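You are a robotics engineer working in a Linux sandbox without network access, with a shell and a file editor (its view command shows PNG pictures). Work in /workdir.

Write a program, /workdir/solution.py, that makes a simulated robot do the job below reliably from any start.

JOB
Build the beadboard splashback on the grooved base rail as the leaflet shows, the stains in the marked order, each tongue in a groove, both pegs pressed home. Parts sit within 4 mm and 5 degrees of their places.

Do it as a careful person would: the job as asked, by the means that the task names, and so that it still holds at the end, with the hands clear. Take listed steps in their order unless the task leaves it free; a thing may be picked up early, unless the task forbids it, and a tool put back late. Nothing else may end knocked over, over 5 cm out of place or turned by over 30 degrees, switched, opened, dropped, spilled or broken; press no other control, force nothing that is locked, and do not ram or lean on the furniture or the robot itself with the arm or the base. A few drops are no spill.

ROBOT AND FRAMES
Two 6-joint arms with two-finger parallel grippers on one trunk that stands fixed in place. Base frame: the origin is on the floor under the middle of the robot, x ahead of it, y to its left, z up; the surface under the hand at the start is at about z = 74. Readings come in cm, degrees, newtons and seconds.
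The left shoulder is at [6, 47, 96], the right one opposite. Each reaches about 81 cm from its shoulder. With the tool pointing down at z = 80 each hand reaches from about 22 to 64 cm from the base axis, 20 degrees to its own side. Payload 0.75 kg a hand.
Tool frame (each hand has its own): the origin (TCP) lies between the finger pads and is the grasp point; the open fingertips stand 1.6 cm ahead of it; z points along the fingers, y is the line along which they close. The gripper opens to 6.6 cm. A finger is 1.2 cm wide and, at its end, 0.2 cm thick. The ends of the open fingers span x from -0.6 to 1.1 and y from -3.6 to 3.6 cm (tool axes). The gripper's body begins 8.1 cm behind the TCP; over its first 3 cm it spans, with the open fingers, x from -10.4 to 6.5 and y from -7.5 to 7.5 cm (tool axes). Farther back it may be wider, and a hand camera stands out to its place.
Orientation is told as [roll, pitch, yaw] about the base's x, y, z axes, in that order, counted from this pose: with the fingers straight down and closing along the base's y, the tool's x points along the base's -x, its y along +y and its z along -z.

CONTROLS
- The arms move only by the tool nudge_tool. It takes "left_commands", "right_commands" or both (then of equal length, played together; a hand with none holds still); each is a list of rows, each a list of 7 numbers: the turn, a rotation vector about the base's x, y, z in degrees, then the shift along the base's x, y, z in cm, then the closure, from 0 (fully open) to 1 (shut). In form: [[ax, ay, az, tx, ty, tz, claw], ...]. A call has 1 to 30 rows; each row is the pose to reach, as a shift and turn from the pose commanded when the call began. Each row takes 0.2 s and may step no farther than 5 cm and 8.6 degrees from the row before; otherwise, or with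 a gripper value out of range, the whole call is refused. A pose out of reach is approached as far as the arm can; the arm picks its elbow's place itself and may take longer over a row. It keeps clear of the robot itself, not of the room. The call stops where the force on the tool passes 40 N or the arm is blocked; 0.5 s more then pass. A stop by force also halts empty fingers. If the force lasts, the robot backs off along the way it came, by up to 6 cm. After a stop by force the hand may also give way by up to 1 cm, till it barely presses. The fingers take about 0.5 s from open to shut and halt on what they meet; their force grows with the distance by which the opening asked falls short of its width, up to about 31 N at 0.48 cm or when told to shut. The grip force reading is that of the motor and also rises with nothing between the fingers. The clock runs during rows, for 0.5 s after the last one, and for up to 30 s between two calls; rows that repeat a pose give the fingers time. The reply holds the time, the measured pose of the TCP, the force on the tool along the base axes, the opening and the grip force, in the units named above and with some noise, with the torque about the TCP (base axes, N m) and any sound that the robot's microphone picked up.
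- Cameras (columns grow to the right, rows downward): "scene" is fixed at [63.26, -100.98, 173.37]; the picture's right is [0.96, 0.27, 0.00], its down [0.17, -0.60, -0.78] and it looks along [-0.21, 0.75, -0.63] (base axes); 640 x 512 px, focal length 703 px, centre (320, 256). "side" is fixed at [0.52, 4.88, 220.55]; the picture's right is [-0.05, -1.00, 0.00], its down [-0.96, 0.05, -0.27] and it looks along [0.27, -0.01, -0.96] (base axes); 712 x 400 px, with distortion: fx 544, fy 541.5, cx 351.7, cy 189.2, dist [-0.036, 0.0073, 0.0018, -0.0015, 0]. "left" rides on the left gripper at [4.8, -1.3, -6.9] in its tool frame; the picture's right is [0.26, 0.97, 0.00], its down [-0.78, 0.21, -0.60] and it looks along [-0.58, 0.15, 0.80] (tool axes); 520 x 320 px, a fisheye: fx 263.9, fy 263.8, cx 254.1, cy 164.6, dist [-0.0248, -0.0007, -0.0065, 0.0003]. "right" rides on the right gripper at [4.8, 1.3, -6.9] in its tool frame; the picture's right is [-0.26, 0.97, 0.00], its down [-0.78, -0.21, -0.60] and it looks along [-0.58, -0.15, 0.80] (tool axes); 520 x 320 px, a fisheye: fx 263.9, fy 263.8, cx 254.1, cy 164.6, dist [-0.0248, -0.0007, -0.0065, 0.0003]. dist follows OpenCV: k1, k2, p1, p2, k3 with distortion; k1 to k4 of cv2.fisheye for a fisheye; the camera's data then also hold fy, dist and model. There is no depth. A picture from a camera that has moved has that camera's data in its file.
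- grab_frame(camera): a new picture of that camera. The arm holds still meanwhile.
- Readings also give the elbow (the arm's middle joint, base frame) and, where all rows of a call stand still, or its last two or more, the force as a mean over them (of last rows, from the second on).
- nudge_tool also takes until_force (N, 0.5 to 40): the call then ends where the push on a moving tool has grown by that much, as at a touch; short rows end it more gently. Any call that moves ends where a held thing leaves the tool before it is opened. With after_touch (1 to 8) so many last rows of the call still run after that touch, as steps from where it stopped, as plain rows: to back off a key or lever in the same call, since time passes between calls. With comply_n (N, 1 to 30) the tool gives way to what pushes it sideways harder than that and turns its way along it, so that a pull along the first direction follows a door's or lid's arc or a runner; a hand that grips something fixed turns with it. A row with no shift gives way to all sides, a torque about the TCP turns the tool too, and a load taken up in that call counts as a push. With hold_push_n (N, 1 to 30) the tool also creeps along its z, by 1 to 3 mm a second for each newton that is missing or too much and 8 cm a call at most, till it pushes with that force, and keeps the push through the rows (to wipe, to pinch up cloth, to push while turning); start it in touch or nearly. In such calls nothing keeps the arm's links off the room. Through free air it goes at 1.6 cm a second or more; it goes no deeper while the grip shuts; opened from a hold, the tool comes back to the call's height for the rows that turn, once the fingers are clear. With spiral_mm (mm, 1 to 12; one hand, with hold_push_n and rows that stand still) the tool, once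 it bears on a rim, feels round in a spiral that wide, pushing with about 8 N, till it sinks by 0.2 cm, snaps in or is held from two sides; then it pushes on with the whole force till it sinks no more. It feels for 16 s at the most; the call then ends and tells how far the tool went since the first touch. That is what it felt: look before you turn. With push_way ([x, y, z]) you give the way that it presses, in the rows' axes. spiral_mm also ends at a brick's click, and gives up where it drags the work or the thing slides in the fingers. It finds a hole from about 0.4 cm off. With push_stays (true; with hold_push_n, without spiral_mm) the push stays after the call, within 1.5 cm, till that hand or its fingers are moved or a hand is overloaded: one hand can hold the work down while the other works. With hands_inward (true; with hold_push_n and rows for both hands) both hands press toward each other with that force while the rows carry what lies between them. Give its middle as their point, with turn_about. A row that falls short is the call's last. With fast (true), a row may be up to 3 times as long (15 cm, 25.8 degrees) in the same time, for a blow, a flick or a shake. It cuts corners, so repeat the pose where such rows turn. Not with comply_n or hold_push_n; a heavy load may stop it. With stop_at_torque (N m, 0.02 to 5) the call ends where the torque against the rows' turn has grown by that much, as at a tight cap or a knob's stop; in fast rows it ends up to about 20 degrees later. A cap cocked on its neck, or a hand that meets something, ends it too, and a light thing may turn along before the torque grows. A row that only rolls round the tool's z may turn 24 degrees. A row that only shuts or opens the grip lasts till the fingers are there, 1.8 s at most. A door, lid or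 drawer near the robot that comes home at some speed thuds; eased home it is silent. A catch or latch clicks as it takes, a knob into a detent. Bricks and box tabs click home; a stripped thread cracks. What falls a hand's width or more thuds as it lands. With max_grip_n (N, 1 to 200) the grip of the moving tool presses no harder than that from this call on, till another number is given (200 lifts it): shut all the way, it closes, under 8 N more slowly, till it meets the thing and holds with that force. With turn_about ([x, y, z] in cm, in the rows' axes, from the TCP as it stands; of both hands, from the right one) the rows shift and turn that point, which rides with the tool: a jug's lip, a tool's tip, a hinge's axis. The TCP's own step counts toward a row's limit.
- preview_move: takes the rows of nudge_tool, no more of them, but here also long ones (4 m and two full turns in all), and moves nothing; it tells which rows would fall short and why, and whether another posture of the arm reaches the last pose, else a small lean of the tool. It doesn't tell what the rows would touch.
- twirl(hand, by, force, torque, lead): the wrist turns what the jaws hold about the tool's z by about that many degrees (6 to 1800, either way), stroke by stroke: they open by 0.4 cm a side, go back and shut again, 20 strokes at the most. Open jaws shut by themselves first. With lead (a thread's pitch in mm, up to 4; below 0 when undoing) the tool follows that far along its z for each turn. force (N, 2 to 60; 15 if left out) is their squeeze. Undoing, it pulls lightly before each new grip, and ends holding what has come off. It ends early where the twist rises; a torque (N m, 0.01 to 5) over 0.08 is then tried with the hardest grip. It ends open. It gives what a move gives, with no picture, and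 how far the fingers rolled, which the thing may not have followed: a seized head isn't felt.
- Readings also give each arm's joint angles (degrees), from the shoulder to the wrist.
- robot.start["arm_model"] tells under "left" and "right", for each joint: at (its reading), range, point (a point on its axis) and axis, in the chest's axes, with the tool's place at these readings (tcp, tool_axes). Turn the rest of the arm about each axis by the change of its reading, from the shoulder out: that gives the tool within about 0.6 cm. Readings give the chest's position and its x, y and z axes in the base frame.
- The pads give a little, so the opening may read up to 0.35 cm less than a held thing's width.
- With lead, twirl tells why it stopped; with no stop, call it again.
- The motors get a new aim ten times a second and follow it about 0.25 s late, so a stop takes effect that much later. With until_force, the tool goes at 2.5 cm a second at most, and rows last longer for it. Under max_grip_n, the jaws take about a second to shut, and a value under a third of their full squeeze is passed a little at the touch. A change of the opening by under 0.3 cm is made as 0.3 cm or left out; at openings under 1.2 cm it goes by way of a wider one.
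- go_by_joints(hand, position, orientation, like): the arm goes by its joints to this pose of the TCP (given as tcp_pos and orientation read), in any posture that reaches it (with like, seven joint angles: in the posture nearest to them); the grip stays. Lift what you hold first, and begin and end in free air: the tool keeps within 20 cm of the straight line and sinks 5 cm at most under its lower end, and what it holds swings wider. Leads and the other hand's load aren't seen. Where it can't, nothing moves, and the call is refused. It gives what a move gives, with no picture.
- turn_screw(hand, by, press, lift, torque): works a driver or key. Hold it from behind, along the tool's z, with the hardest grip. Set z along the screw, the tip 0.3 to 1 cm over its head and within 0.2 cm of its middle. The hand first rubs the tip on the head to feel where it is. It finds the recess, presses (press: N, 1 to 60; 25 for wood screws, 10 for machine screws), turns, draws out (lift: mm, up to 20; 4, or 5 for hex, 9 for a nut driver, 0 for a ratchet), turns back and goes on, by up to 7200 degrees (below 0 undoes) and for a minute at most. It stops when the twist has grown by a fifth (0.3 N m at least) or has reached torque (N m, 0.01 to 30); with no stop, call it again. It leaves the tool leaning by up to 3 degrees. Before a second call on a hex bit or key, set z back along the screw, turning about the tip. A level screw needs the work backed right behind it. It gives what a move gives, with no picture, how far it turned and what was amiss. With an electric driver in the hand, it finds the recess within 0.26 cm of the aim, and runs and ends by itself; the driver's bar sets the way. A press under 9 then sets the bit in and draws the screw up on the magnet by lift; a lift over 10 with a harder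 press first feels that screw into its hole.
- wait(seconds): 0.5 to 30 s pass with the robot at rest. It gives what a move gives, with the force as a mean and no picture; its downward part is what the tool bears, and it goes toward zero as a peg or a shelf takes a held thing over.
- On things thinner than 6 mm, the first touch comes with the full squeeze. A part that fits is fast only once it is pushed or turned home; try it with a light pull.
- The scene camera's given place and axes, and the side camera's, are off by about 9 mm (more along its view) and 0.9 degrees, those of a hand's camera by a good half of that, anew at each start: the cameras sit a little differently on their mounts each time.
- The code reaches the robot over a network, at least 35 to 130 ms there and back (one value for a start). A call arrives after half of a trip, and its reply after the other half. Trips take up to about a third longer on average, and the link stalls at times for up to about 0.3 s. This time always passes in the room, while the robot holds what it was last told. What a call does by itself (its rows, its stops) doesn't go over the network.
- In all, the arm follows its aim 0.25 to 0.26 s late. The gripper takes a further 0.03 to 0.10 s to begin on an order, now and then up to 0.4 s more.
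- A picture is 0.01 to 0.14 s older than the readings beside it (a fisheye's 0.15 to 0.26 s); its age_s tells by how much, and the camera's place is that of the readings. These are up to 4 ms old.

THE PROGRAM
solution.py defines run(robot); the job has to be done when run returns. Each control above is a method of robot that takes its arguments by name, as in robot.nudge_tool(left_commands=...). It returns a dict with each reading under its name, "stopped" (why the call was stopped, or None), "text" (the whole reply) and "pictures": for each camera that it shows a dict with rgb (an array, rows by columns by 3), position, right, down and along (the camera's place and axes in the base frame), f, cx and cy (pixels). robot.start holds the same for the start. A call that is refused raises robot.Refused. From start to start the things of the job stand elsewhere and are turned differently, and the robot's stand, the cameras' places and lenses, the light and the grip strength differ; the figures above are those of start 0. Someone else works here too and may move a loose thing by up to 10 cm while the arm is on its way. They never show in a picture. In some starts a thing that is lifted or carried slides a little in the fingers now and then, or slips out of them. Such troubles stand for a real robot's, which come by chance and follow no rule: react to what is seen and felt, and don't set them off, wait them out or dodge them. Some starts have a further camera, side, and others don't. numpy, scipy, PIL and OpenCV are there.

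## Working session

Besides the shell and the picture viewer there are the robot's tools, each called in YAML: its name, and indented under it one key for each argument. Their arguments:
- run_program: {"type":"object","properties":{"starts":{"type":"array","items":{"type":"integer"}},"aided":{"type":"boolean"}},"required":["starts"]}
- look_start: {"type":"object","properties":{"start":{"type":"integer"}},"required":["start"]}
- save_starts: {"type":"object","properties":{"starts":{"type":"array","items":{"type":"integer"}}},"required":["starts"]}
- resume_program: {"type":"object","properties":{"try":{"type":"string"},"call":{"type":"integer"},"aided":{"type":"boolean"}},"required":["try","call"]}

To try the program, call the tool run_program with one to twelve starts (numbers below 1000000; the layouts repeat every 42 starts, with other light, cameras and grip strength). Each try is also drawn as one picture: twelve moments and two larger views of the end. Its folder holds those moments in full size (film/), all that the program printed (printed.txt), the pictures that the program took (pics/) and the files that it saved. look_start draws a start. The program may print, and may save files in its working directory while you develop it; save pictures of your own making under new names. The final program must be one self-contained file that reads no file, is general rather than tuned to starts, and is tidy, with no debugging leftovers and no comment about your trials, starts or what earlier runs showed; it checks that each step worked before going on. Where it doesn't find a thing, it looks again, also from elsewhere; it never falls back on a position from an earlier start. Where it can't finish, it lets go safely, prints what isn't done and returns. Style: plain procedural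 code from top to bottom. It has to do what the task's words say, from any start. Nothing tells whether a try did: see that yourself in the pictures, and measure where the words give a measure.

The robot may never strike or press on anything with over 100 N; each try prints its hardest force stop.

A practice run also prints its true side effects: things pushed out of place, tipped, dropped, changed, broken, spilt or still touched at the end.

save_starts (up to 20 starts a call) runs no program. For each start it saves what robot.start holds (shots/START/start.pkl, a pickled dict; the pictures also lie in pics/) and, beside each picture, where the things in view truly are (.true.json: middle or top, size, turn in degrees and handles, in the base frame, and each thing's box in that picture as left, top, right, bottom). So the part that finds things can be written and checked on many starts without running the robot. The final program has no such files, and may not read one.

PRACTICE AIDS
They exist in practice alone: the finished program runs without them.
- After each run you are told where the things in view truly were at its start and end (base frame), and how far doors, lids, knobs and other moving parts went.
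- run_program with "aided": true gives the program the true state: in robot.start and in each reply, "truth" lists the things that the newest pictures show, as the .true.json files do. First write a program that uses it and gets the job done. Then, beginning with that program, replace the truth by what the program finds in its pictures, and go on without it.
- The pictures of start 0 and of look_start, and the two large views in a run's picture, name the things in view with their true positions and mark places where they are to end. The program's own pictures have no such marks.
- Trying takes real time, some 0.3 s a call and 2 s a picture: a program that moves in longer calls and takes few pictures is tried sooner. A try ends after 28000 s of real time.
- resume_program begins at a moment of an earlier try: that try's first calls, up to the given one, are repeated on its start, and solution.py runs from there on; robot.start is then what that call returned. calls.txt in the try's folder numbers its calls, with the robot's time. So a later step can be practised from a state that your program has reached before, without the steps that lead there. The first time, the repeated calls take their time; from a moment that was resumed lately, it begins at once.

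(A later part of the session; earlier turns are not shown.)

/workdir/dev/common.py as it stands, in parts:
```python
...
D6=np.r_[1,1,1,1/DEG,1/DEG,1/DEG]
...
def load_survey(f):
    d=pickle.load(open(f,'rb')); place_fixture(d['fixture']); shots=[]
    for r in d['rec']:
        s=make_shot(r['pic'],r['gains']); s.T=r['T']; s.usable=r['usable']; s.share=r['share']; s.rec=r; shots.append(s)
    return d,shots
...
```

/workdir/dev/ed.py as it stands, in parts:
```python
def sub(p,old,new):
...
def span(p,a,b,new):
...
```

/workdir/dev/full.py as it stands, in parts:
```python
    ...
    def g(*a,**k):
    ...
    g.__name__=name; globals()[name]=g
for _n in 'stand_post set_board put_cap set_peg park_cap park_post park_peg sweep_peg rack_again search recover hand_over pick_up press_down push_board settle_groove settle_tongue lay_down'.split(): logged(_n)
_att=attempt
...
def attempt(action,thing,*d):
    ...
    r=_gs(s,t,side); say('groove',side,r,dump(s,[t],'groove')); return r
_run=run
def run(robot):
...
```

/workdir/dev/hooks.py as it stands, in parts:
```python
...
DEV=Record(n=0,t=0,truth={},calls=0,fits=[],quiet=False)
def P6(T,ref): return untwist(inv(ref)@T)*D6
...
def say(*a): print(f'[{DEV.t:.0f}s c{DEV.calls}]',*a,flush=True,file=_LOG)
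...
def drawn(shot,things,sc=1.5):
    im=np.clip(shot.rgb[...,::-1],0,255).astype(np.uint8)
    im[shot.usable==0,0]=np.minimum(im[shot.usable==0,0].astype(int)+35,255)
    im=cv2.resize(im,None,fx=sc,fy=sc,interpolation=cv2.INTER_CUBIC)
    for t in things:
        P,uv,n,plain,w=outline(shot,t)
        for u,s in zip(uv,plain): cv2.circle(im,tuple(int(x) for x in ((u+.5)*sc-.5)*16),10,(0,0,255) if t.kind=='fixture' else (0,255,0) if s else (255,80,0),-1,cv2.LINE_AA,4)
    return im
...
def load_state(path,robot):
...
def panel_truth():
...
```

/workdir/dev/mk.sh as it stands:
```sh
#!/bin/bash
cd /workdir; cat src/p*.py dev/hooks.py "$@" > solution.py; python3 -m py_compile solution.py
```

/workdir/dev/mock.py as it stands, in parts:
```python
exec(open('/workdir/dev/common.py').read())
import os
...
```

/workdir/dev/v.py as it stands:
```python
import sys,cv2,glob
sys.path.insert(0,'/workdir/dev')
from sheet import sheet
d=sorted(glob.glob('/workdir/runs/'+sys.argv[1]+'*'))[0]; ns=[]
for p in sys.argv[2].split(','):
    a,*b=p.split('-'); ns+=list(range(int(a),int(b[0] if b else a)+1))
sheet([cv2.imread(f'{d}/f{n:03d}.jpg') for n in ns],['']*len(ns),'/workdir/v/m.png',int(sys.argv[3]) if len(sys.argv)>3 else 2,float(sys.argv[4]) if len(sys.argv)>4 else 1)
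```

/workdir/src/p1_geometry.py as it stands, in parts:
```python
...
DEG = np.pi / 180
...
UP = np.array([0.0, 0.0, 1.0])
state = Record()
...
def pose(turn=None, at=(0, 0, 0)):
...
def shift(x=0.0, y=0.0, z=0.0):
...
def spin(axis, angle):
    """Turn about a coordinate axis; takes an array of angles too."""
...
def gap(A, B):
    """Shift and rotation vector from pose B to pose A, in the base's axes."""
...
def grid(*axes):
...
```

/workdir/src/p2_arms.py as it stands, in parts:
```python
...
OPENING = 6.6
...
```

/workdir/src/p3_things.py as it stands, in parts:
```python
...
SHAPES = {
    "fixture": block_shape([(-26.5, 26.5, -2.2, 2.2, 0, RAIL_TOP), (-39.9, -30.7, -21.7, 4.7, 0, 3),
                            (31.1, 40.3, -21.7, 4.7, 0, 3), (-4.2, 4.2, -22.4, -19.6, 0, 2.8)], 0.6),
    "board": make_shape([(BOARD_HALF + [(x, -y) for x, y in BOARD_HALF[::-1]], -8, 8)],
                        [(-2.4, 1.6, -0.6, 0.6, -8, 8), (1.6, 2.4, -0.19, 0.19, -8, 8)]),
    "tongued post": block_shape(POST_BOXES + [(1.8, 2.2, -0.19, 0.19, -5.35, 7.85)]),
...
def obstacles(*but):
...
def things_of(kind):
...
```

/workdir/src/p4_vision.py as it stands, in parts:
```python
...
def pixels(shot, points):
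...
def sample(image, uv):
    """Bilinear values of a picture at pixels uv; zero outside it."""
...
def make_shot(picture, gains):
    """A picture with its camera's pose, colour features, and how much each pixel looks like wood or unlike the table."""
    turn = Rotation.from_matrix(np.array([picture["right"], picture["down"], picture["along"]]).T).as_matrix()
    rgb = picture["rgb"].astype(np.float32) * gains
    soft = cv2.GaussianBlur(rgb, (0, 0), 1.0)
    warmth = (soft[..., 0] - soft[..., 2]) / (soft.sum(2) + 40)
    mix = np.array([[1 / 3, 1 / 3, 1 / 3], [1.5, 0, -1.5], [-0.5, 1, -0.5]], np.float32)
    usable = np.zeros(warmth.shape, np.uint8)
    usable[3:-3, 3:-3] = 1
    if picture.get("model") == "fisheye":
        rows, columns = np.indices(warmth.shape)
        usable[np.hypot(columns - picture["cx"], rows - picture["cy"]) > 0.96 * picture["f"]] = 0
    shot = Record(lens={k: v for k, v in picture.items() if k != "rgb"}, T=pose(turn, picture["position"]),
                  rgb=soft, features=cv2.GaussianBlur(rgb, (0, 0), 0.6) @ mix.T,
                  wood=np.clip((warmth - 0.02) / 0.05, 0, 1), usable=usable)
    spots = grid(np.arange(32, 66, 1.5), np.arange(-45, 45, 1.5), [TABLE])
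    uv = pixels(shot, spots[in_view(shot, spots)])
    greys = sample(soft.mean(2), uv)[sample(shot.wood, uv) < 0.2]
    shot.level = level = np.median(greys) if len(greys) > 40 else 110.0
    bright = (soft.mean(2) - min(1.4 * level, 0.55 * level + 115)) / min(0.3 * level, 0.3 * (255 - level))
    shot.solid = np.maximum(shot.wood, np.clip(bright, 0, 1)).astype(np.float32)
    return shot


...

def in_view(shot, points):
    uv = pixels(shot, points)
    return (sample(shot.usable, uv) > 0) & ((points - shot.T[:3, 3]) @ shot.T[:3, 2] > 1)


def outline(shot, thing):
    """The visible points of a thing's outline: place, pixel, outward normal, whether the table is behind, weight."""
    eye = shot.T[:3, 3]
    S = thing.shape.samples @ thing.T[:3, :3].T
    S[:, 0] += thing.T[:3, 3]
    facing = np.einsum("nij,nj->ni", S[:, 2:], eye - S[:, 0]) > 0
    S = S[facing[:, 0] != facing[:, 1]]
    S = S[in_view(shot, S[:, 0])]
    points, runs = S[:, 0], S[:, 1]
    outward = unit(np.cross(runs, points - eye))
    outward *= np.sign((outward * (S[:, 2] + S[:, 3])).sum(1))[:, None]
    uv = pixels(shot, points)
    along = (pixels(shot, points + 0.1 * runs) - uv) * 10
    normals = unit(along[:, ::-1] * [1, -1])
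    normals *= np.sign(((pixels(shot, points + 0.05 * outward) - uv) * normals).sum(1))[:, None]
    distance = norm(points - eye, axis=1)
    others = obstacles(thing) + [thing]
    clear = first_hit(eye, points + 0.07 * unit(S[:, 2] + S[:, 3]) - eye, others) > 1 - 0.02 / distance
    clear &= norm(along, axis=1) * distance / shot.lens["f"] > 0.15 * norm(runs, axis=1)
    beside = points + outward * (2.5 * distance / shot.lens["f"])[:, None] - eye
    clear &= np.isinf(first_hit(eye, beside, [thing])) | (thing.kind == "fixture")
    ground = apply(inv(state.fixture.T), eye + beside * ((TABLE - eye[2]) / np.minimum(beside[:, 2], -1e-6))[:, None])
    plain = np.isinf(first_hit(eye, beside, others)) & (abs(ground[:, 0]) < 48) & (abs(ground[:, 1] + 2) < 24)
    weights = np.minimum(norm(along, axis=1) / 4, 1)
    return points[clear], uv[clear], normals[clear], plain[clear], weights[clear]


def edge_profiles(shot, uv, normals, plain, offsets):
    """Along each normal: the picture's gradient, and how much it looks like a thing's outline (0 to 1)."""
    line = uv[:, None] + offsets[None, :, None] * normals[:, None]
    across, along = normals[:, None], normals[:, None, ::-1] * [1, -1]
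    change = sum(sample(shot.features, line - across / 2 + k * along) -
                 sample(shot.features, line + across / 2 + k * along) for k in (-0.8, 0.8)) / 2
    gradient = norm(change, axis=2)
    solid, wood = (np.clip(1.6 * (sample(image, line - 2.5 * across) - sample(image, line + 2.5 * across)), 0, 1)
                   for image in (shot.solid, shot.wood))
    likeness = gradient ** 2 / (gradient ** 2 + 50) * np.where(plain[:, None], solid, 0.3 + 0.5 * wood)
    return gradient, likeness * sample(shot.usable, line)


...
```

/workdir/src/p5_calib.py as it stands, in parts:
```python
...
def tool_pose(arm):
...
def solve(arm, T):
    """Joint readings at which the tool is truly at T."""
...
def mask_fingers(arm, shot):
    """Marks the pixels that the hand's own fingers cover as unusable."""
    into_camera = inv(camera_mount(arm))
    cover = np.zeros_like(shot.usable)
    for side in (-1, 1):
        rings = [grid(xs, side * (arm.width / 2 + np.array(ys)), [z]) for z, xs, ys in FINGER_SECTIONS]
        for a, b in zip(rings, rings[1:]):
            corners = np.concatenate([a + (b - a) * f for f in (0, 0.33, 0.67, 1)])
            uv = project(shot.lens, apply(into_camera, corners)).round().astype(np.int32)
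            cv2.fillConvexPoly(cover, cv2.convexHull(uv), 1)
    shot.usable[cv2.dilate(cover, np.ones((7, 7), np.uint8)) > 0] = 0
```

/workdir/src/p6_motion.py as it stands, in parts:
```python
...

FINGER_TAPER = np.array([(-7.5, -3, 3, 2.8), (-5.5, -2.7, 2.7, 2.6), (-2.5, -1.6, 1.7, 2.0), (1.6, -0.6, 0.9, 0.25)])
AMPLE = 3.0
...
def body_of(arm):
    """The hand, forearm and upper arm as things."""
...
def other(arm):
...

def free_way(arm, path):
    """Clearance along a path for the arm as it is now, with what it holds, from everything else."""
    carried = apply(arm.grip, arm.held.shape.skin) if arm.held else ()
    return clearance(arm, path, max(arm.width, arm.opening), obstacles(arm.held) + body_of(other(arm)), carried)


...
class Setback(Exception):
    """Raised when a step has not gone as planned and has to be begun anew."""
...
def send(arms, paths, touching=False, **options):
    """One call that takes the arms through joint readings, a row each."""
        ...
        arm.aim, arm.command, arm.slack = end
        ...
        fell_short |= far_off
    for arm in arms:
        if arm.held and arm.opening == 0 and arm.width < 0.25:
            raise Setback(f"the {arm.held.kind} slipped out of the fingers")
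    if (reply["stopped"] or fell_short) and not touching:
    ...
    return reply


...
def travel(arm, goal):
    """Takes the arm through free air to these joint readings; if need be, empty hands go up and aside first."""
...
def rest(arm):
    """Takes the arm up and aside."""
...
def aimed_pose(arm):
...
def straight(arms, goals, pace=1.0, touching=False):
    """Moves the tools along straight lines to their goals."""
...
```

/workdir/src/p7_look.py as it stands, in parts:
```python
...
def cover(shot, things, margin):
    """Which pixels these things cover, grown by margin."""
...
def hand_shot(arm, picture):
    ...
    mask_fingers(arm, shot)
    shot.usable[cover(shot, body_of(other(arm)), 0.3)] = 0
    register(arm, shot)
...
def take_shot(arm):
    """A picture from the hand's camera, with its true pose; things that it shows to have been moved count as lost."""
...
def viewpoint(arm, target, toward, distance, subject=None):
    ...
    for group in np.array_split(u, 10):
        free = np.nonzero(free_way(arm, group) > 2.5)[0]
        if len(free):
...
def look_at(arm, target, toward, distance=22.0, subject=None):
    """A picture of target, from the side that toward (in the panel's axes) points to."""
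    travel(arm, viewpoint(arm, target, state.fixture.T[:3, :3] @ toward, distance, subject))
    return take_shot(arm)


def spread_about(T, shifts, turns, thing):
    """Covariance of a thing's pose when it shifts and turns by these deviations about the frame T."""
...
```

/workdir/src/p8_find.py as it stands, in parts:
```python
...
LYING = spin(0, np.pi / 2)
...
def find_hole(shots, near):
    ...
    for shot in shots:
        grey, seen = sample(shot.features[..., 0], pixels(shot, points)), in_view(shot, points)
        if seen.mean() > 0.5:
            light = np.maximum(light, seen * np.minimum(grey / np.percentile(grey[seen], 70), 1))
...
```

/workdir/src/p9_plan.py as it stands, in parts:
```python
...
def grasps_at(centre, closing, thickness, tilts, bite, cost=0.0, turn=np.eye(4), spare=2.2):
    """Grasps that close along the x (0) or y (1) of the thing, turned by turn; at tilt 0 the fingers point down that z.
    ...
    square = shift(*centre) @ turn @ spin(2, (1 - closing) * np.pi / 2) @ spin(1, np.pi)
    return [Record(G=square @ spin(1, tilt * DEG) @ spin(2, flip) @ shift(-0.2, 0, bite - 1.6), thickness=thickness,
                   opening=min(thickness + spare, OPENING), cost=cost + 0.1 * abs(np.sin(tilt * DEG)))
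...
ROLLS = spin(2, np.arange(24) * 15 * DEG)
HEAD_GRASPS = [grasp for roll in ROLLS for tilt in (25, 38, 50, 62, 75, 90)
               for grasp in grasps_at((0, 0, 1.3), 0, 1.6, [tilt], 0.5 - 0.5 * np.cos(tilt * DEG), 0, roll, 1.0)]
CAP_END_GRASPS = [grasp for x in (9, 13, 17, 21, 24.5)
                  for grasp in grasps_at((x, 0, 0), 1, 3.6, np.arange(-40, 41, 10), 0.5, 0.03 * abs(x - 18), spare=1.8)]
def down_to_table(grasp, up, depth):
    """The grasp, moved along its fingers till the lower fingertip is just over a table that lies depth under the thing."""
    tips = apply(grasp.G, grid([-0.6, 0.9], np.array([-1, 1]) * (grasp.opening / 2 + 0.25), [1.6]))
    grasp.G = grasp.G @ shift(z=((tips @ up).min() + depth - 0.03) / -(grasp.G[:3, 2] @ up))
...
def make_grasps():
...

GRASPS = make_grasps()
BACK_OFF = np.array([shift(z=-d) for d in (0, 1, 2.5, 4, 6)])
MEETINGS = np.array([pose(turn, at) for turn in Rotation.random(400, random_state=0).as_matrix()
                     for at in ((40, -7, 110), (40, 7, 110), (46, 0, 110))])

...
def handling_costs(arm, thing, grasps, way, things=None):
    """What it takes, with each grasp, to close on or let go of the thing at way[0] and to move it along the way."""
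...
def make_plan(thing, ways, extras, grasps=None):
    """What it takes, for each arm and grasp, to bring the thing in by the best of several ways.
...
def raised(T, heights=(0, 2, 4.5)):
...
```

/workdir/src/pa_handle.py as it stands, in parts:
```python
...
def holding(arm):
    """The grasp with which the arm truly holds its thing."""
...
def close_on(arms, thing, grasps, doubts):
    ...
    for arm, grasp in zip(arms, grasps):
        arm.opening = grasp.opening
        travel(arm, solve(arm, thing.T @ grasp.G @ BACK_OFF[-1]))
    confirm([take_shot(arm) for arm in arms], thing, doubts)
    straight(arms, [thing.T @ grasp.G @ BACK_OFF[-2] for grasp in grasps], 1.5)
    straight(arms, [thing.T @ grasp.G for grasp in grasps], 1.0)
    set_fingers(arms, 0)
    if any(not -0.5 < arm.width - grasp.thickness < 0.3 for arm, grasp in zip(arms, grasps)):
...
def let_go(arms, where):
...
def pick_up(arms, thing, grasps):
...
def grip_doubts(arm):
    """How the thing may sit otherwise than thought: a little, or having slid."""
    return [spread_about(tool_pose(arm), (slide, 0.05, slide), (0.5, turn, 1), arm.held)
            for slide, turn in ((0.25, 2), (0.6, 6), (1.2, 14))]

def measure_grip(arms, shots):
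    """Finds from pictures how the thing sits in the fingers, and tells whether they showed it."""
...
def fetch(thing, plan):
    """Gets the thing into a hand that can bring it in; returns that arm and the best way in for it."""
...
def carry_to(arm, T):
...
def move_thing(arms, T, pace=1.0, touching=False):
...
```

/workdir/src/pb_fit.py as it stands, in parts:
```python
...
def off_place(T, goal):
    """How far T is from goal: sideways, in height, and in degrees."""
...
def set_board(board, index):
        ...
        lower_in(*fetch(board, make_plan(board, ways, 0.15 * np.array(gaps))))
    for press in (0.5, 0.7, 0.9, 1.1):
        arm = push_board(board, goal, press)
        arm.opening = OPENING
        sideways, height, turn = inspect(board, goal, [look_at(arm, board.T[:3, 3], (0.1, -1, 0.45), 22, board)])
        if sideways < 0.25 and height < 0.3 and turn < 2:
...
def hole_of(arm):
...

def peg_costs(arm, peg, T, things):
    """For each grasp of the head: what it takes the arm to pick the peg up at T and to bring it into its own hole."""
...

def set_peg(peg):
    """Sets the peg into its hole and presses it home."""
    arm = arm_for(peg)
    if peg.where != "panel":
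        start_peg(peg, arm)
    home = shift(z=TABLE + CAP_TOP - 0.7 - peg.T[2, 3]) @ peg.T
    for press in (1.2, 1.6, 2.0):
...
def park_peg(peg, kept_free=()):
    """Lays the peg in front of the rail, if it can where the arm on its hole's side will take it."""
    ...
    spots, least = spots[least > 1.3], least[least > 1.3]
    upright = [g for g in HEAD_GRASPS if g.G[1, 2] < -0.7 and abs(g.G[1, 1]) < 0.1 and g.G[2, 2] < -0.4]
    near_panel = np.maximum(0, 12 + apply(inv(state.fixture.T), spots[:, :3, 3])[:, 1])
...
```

View /workdir/runs/021_start3/film.png

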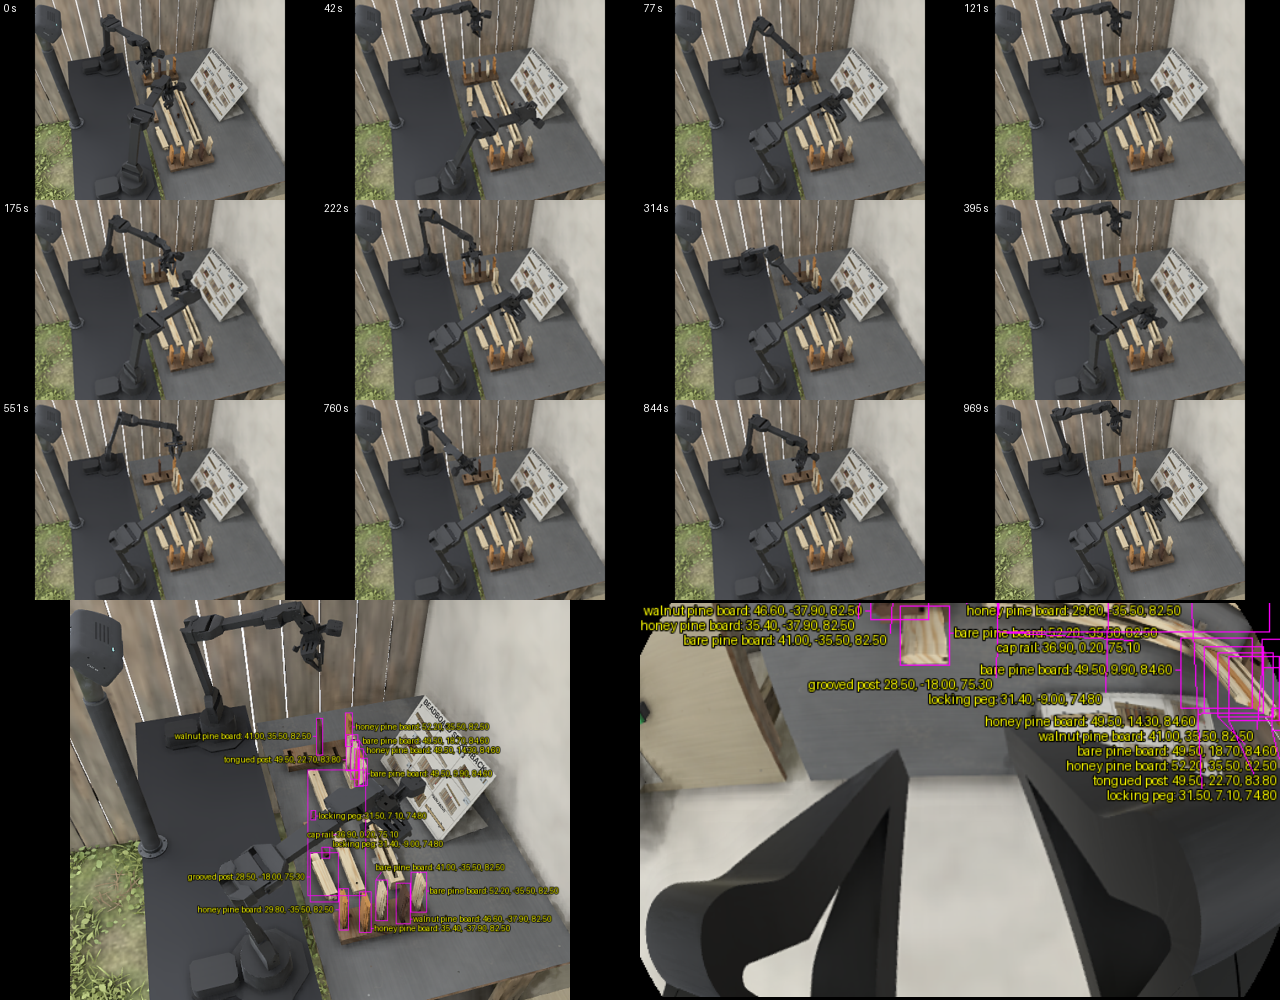

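```bash
cd /workdir; grep -v "saved" runs/021_start0/log.txt | cut -c1-200 | awk '/^\[(6[89]|7[0-9])[0-9]s/' | head -20; python3 dev/v.py 021_start0 14,16,101,103,104,108 2 0.9
```

```text
[692s c290] fit board hand [63, 64] 0.86 L87 [ 0.02  0.07 -0.16  0.5  -0.13  0.91]
[700s c295] fit board hand [65] 0.94 L61 [ 0.1  -0.01  0.09 -0.14 -1.3  -0.07]
[703s c297] > push_board board/honey@[ 8.1  0.3 11.1] . 0.5
[728s c305] fit board panel [66] 0.97 L50 [ 0.26 -0.01 -0.04  0.07  0.01 -0.  ]
[728s c305] inspect board [ 0.26 -0.04  0.07]
[728s c305] > push_board board/honey@[ 7.  -0.  10.6] . 0.7
[752s c313] STOP stopped in row 5 (right hand): the force on the tool passed its limit at 40 N (the readings are from after the stop); the commanded pose is now the measured one
[752s c313]   !! set_board Setback the arm did not get where it was sent ['set_board:1631', 'look_at:951', 'travel:838', 'glide:817', 'send:797']
[752s c313] > recover board/honey@[ 6.7  0.  10.6]
[763s c317] > set_board board/honey@[ 6.7  0.  10.6] 6
[763s c317] > push_board board/honey@[ 6.7  0.  10.6] . 0.5
[780s c324] fit board panel [67] 0.98 L84 [-0.    0.04  0.01 -0.27 -0.07 -0.  ]
[780s c324] inspect board [0.04 0.01 0.28]
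[780s c324] > set_board board/bare@[34.5 -8.5  8.5] 7
[780s c324] > pick_up right board/bare@[34.5 -8.5  8.5] .
[785s c326] fit board rack [68] 0.82 L74 [-0.03  0.02  0.    0.01 -0.08  0.23]
```

View /workdir/v/m.png

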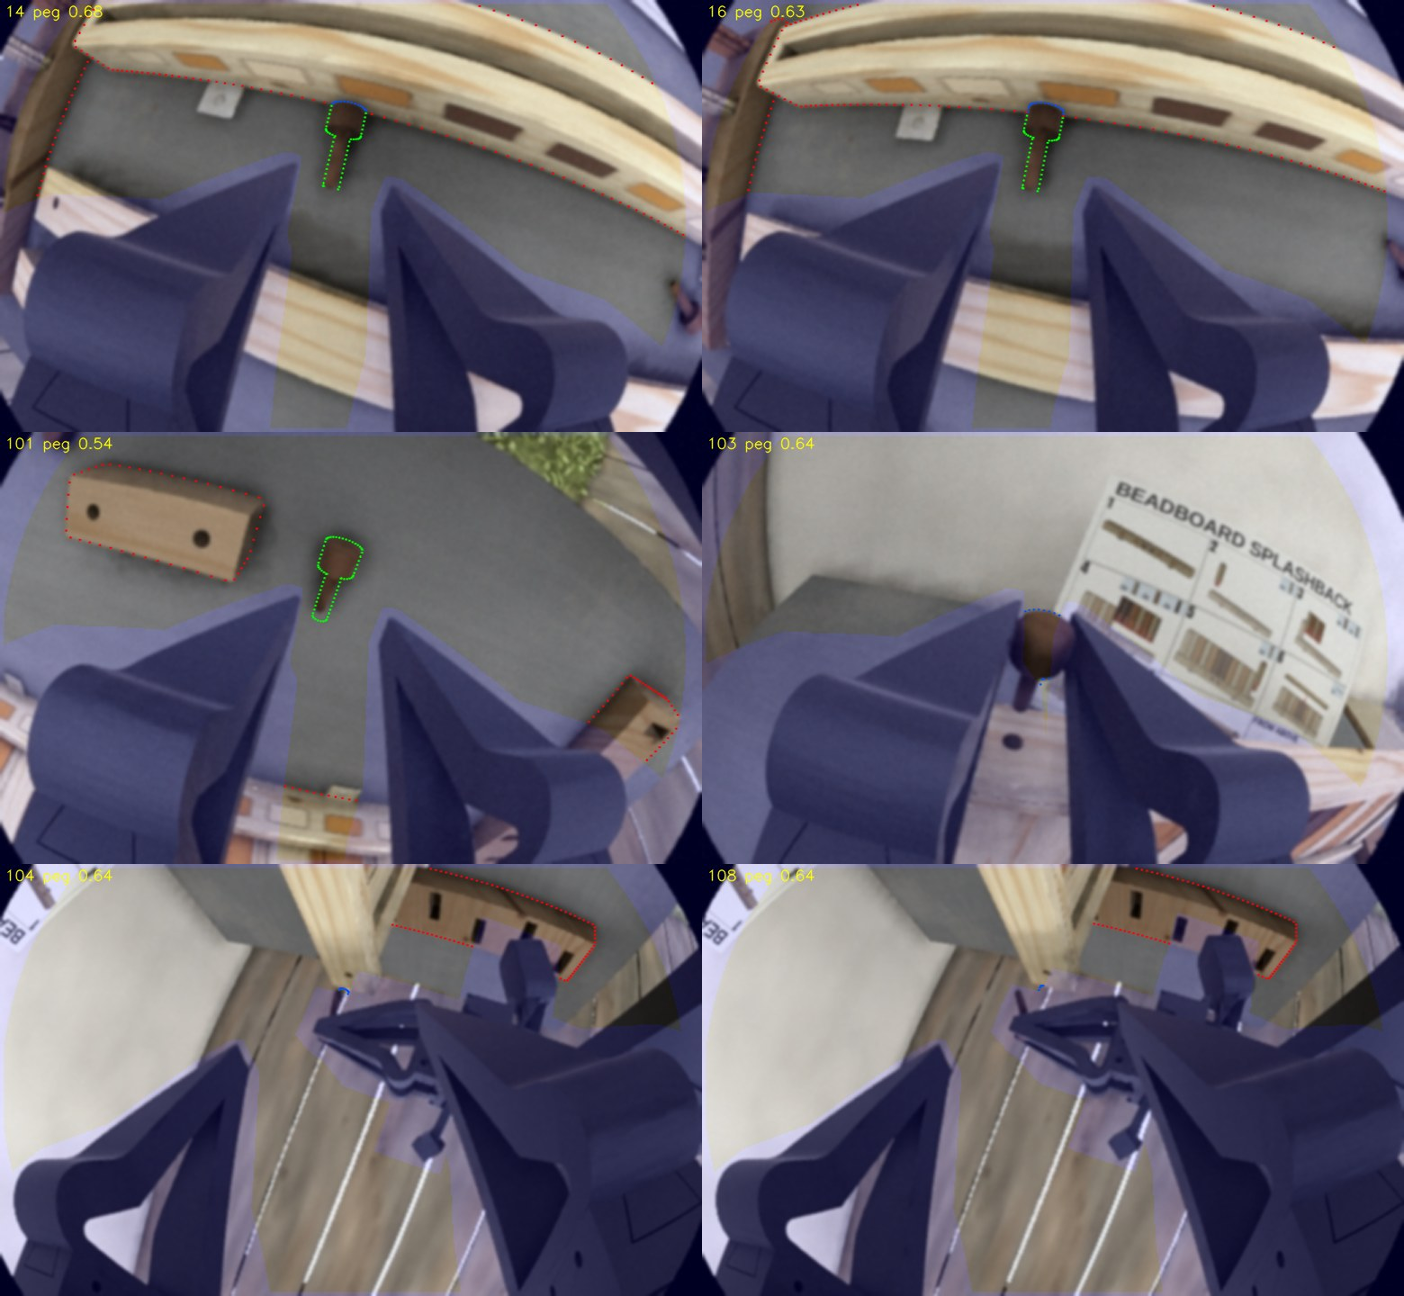

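```bash
cd /workdir; python3 - <<'E'
import sys; sys.path.insert(0,'dev')
from ed import *
# masks
sub('src/p4_vision.py','usable=usable)','usable=usable, for_edges=usable.copy())')
sub('src/p4_vision.py','''def in_view(shot, points):
    uv = pixels(shot, points)
    return (sample(shot.usable, uv) > 0) & ((points - shot.T[:3, 3]) @ shot.T[:3, 2] > 1)
''','''def hide(shot, mask):
    """Marks pixels that may show the robot as unusable; for edges, only those that are as dark and grey as it is."""
    shot.usable[mask] = 0
    dull = (mask & (shot.wood < 0.5) & (shot.rgb.mean(2) < 0.9 * shot.level)).astype(np.uint8)
    shot.for_edges[cv2.dilate(cv2.erode(dull, np.ones((3, 3), np.uint8)), np.ones((7, 7), np.uint8)) > 0] = 0


def in_view(shot, points, for_edges=False):
    usable = sample(shot.for_edges if for_edges else shot.usable, pixels(shot, points))
    return (usable > 0) & ((points - shot.T[:3, 3]) @ shot.T[:3, 2] > 1)
''')
sub('src/p4_vision.py','S = S[in_view(shot, S[:, 0])]','S = S[in_view(shot, S[:, 0], for_edges=True)]')
sub('src/p4_vision.py','likeness * sample(shot.usable, line)','likeness * sample(shot.for_edges, line)')
sub('src/p5_calib.py','''    shot.usable[cv2.dilate(cover, np.ones((7, 7), np.uint8)) > 0] = 0''','''    hide(shot, cv2.dilate(covered, np.ones((7, 7), np.uint8)) > 0)''')
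sub('src/p5_calib.py','''    cover = np.zeros_like''','''    covered = np.zeros_like''')
sub('src/p5_calib.py','fillConvexPoly(cover,','fillConvexPoly(covered,')
sub('src/p7_look.py','''    shot.usable[cover(shot, body_of(other(arm)), 0.3)] = 0''','''    hide(shot, cover(shot, body_of(other(arm)), 0.3))''')
sub('src/p8_find.py','sample(shot.features[..., 0], pixels(shot, points)), in_view(shot, points)\n','sample(shot.features[..., 0], pixels(shot, points)), in_view(shot, points, for_edges=True)\n')
sub('dev/hooks.py','im[shot.usable==0,0]=np.minimum(im[shot.usable==0,0]','im[shot.for_edges==0,0]=np.minimum(im[shot.for_edges==0,0]')
sub('dev/common.py',"s.usable=r['usable'];","hide(s,r['usable']==0);")
# fingers open only on arrival
sub('src/p6_motion.py','''def free_way(arm, path):
    """Clearance along a path for the arm as it is now, with what it holds, from everything else."""''','''def free_way(arm, path, opening=0.0):
    """Clearance along a path for the arm as it is now (or opened wider), with what it holds, from everything else."""''')
sub('src/p6_motion.py','max(arm.width, arm.opening), obstacles','max(arm.width, opening), obstacles')
sub('src/p7_look.py','free_way(arm, group) > 2.5','free_way(arm, group, 0 if arm.held else OPENING) > 2.5')
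sub('src/p7_look.py','''distance, subject))
    return take_shot(arm)''','''distance, subject))
    if not arm.held and arm.opening < OPENING:
        set_fingers([arm], OPENING)
    return take_shot(arm)''')
sub('src/pa_handle.py','''        arm.opening = grasp.opening
        travel(arm, solve(arm, thing.T @ grasp.G @ BACK_OFF[-1]))
''','''        set_fingers([arm], min(arm.opening, grasp.opening))
        travel(arm, solve(arm, thing.T @ grasp.G @ BACK_OFF[-1]))
        set_fingers([arm], grasp.opening)
''')
sub('src/p6_motion.py','''    for arm in arms:
        arm.opening = opening
    send(arms, [arm.aim[None] for arm in arms], touching=True)''','''    if any(arm.opening != opening for arm in arms):
        for arm in arms:
            arm.opening = opening
        send(arms, [arm.aim[None] for arm in arms], touching=True)''')
sub('src/pb_fit.py','''        arm.opening = OPENING\n''','')
sub('src/pb_fit.py','for press in (0.5, 0.7, 0.9, 1.1):','for press in (0.8, 1.0, 1.2, 1.4):')
# peg grasps
sub('src/p6_motion.py','(1.6, -0.6, 0.9, 0.25)','(1.6, -0.25, 0.9, 0.25)')
span('src/p9_plan.py','HEAD_GRASPS =','CAP_END_GRASPS','')
sub('src/p9_plan.py','grid([-0.6, 0.9], np.array','grid([-0.25, 0.9], np.array')
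sub('src/p9_plan.py','shift(-0.2, 0, bite - 1.6)','shift(-0.3, 0, bite - 1.6)')
sub('src/p9_plan.py','''GRASPS = make_grasps()
''','''GRASPS = make_grasps()
HEAD_GRASPS = [down_to_table(grasp, (0, 1, 0), 0.8) for roll in (-12, 0, 12) for grasp in grasps_at(
    (0, 0, 1.3), 0, 1.6, np.arange(-65, 66, 10), 0.5, 0.04 * abs(roll), inv(LYING) @ spin(1, roll * DEG), 1.1) if grasp.G[2, 2] < 0]
''')
span('src/pb_fit.py','def peg_costs(','def set_peg(','''def insertions(arm):
    return [raised(hole_of(arm) @ roll, (0.3, 3.4)) for roll in ROLLS]


def peg_costs(arm, peg, things):
    """For each grasp of the head: what it takes the arm to bring the peg into its own hole."""
    return np.min([handling_costs(arm, peg, HEAD_GRASPS, way, things) for way in insertions(arm)], 0)


def take_peg(peg, arm):
    """Picks the peg up by its head so that the arm can set it; lays it ready first where it has to."""
    inserting = peg_costs(arm, peg, obstacles(peg))
    if (inserting + handling_costs(arm, peg, HEAD_GRASPS, raised(peg.T))).min() > 4:
        park_peg(peg)
    costs = inserting + handling_costs(arm, peg, HEAD_GRASPS, raised(peg.T))
    if np.isinf(costs.min()):
        raise Setback("no grasp brings the peg to its hole")
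    rest(other(arm))
    pick_up([arm], peg, [HEAD_GRASPS[costs.argmin()]])


def start_peg(peg, arm):
    """Brings the held peg upright over the arm's own hole, and sets it in."""
    hole = hole_of(arm)
    for _ in range(4):
        arm, way = fetch(peg, make_plan(peg, insertions(arm), np.zeros(len(ROLLS)), [holding(arm)]))
        carry_to(arm, way[-1])
        closing = state.fixture.T[:3, :3].T @ tool_pose(arm)[:3, 1]
        shots = [take_shot(arm), look_at(other(arm), hole[:3, 3] + 2 * UP, closing * np.sign(closing @ (arm.side, -1, 0)) + 0.4 * UP, 15, peg)]
        if measure_grip([arm], shots) and off_place(peg.T, way[-1])[2] < 5:
            break
    seen = find_hole(shots, hole)
    goal = pose(way[0, :3, :3], (hole if seen is None else seen)[:3, 3] - 0.7 * UP)
    move_thing([arm], shift(z=3) @ goal, 0.4)
    if not follow([arm], raised(goal, (0.9, 1.7, 3))) and peg.T[2, 3] > goal[2, 3] + 2:
        send([arm], [np.repeat(arm.aim[None], 3, 0)], True, hold_push_n=8, spiral_mm=4, push_way=[0, 0, -1])
    measure_grip([arm], [take_shot(arm), take_shot(other(arm))])
    sideways, height, turn = off_place(peg.T, goal)
    if sideways > 0.5 or height > 1.9 or peg.T[2, 2] < 0.97:
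        straight([arm], [shift(z=4) @ aimed_pose(arm)], 0.7)
        raise Setback("the peg misses its hole")
    let_go([arm], "panel")
    peg.T = shift(z=max(height, 0)) @ goal


''')
sub('src/pb_fit.py','''    if peg.where != "panel":
        start_peg(peg, arm)
''','''    if peg.where == "table":
        take_peg(peg, arm)
    if peg.where == "hand":
        start_peg(peg, arm)
''')
sub('src/pb_fit.py','''[g for g in HEAD_GRASPS if g.G[1, 2] < -0.7 and abs(g.G[1, 1]) < 0.1 and g.G[2, 2] < -0.4]''','''[g for g in HEAD_GRASPS if g.G[1, 2] < -0.7 and abs(g.G[1, 1]) < 0.1 and g.G[2, 2] < -0.4]''')
sub('src/pa_handle.py','''    return [spread_about(tool_pose(arm), (slide, 0.05, slide), (0.5, turn, 1), arm.held)
            for slide, turn in ((0.25, 2), (0.6, 6), (1.2, 14))]''','''    sizes = ((0.15, 5), (0.3, 16)) if arm.held.kind == "peg" else ((0.25, 2), (0.6, 6), (1.2, 14))
    return [spread_about(tool_pose(arm) @ shift(z=1), (slide, 0.05, slide), (0.5, turn, 1), arm.held) for slide, turn in sizes]''')
sub('src/pa_handle.py','''    straight(arms, [thing.T @ grasp.G for grasp in grasps], 1.0)
''','''    straight(arms, [shift(z=-0.1 * (thing.kind == "peg")) @ thing.T @ grasp.G for grasp in grasps], 0.7)
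''')
s=open('dev/full.py').read()
s=s.replace('_run=run','''_sf=set_fingers
def set_fingers(arms,o):
    e=[gap(tool_pose(a),aimed_pose(a))*D6 for a in arms]; ch=arms[0].opening!=o; _sf(arms,o)
    if o==0 and ch and arms[0].width>.05: say('  shut',*e,[a.width for a in arms])
_fr=find_route
def find_route(arm,goal):
    p=_fr(arm,goal)
    if p is None: say('  no route',arm.name,arm.joints/DEG,goal/DEG,free_way(arm,np.array([arm.joints,goal])))
    else:
        c=free_way(arm,p)
        if c.min()<.4: say('  tight',arm.name,len(p),c[:12],c[-4:])
    return p
_fo=follow
def follow(arms,way):
    r=_fo(arms,way); say('  follow',r,*[gap(tool_pose(a)@a.grip,way[0])*D6 for a in arms],arms[0].wrench[:3]); return r
_fh=find_hole
def find_hole(s,n):
    r=_fh(s,n); say('  hole',None if r is None else P6(r,n)[:2]); return r
_pk_=poke
def poke(arm,T,way,*a):
    _st=straight; out=[]
    def f(*b,**k): r=_st(*b,**k); out.append(gap(tool_pose(arm),T)[:3]@way); out.append(-arm.wrench[:3]@way); return r
    globals()['straight']=f
    try: _pk_(arm,T,way,*a)
    finally: globals()['straight']=_st; say('  poke',arm.name,np.array(out))
_run=run''')
s=s.replace("settle_groove settle_tongue","take_peg start_peg settle_groove settle_tongue")
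open('dev/full.py','w').write(s)
E
cat > dev/res.py <<'E'
def run(robot):
    load_state(RES,robot); t0=time.process_time()
    for t in state.things: t.shape=SHAPES[t.kind]
    try: REST()
    except (GiveUp,Setback) as e: print('gave up',e)
    say(panel_truth()); print(str(getattr(DEV,'bad',[]))[:500])
E
grep saved runs/021_start0/log.txt | tail -3; cat > dev/x.py <<'E'
RES=sorted(__import__('glob').glob('/workdir/runs/021_start0/s*.pkl'))[-1]
def REST():
    for p in things_of('peg'): attempt(set_peg,p)
E
dev/mk.sh dev/full.py dev/res.py dev/x.py
```

```text
[1071s c428] saved s17
[1144s c460] saved s18
[1197s c484] saved s19
```

```bash
cd /workdir; ls; wc -l src/*.py dev/full.py dev/res.py dev/x.py; cat dev/x.py dev/res.py dev/mk.sh
```

```text
__pycache__
dev
pics
runs
shots
solution.py
src
start0
v
    85 src/p1_geometry.py
    94 src/p2_arms.py
    89 src/p3_things.py
   217 src/p4_vision.py
   154 src/p5_calib.py
   233 src/p6_motion.py
   128 src/p7_look.py
   193 src/p8_find.py
   167 src/p9_plan.py
   159 src/pa_handle.py
   379 src/pb_fit.py
   150 src/pc_main.py
    72 dev/full.py
     6 dev/res.py
     3 dev/x.py
  2129 total
RES=sorted(__import__('glob').glob('/workdir/runs/021_start0/s*.pkl'))[-1]
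def REST():
    for p in things_of('peg'): attempt(set_peg,p)
def run(robot):
    load_state(RES,robot); t0=time.process_time()
    for t in state.things: t.shape=SHAPES[t.kind]
    try: REST()
    except (GiveUp,Setback) as e: print('gave up',e)
    say(panel_truth()); print(str(getattr(DEV,'bad',[]))[:500])
#!/bin/bash
cd /workdir; cat src/p*.py dev/hooks.py "$@" > solution.py; python3 -m py_compile solution.py
```

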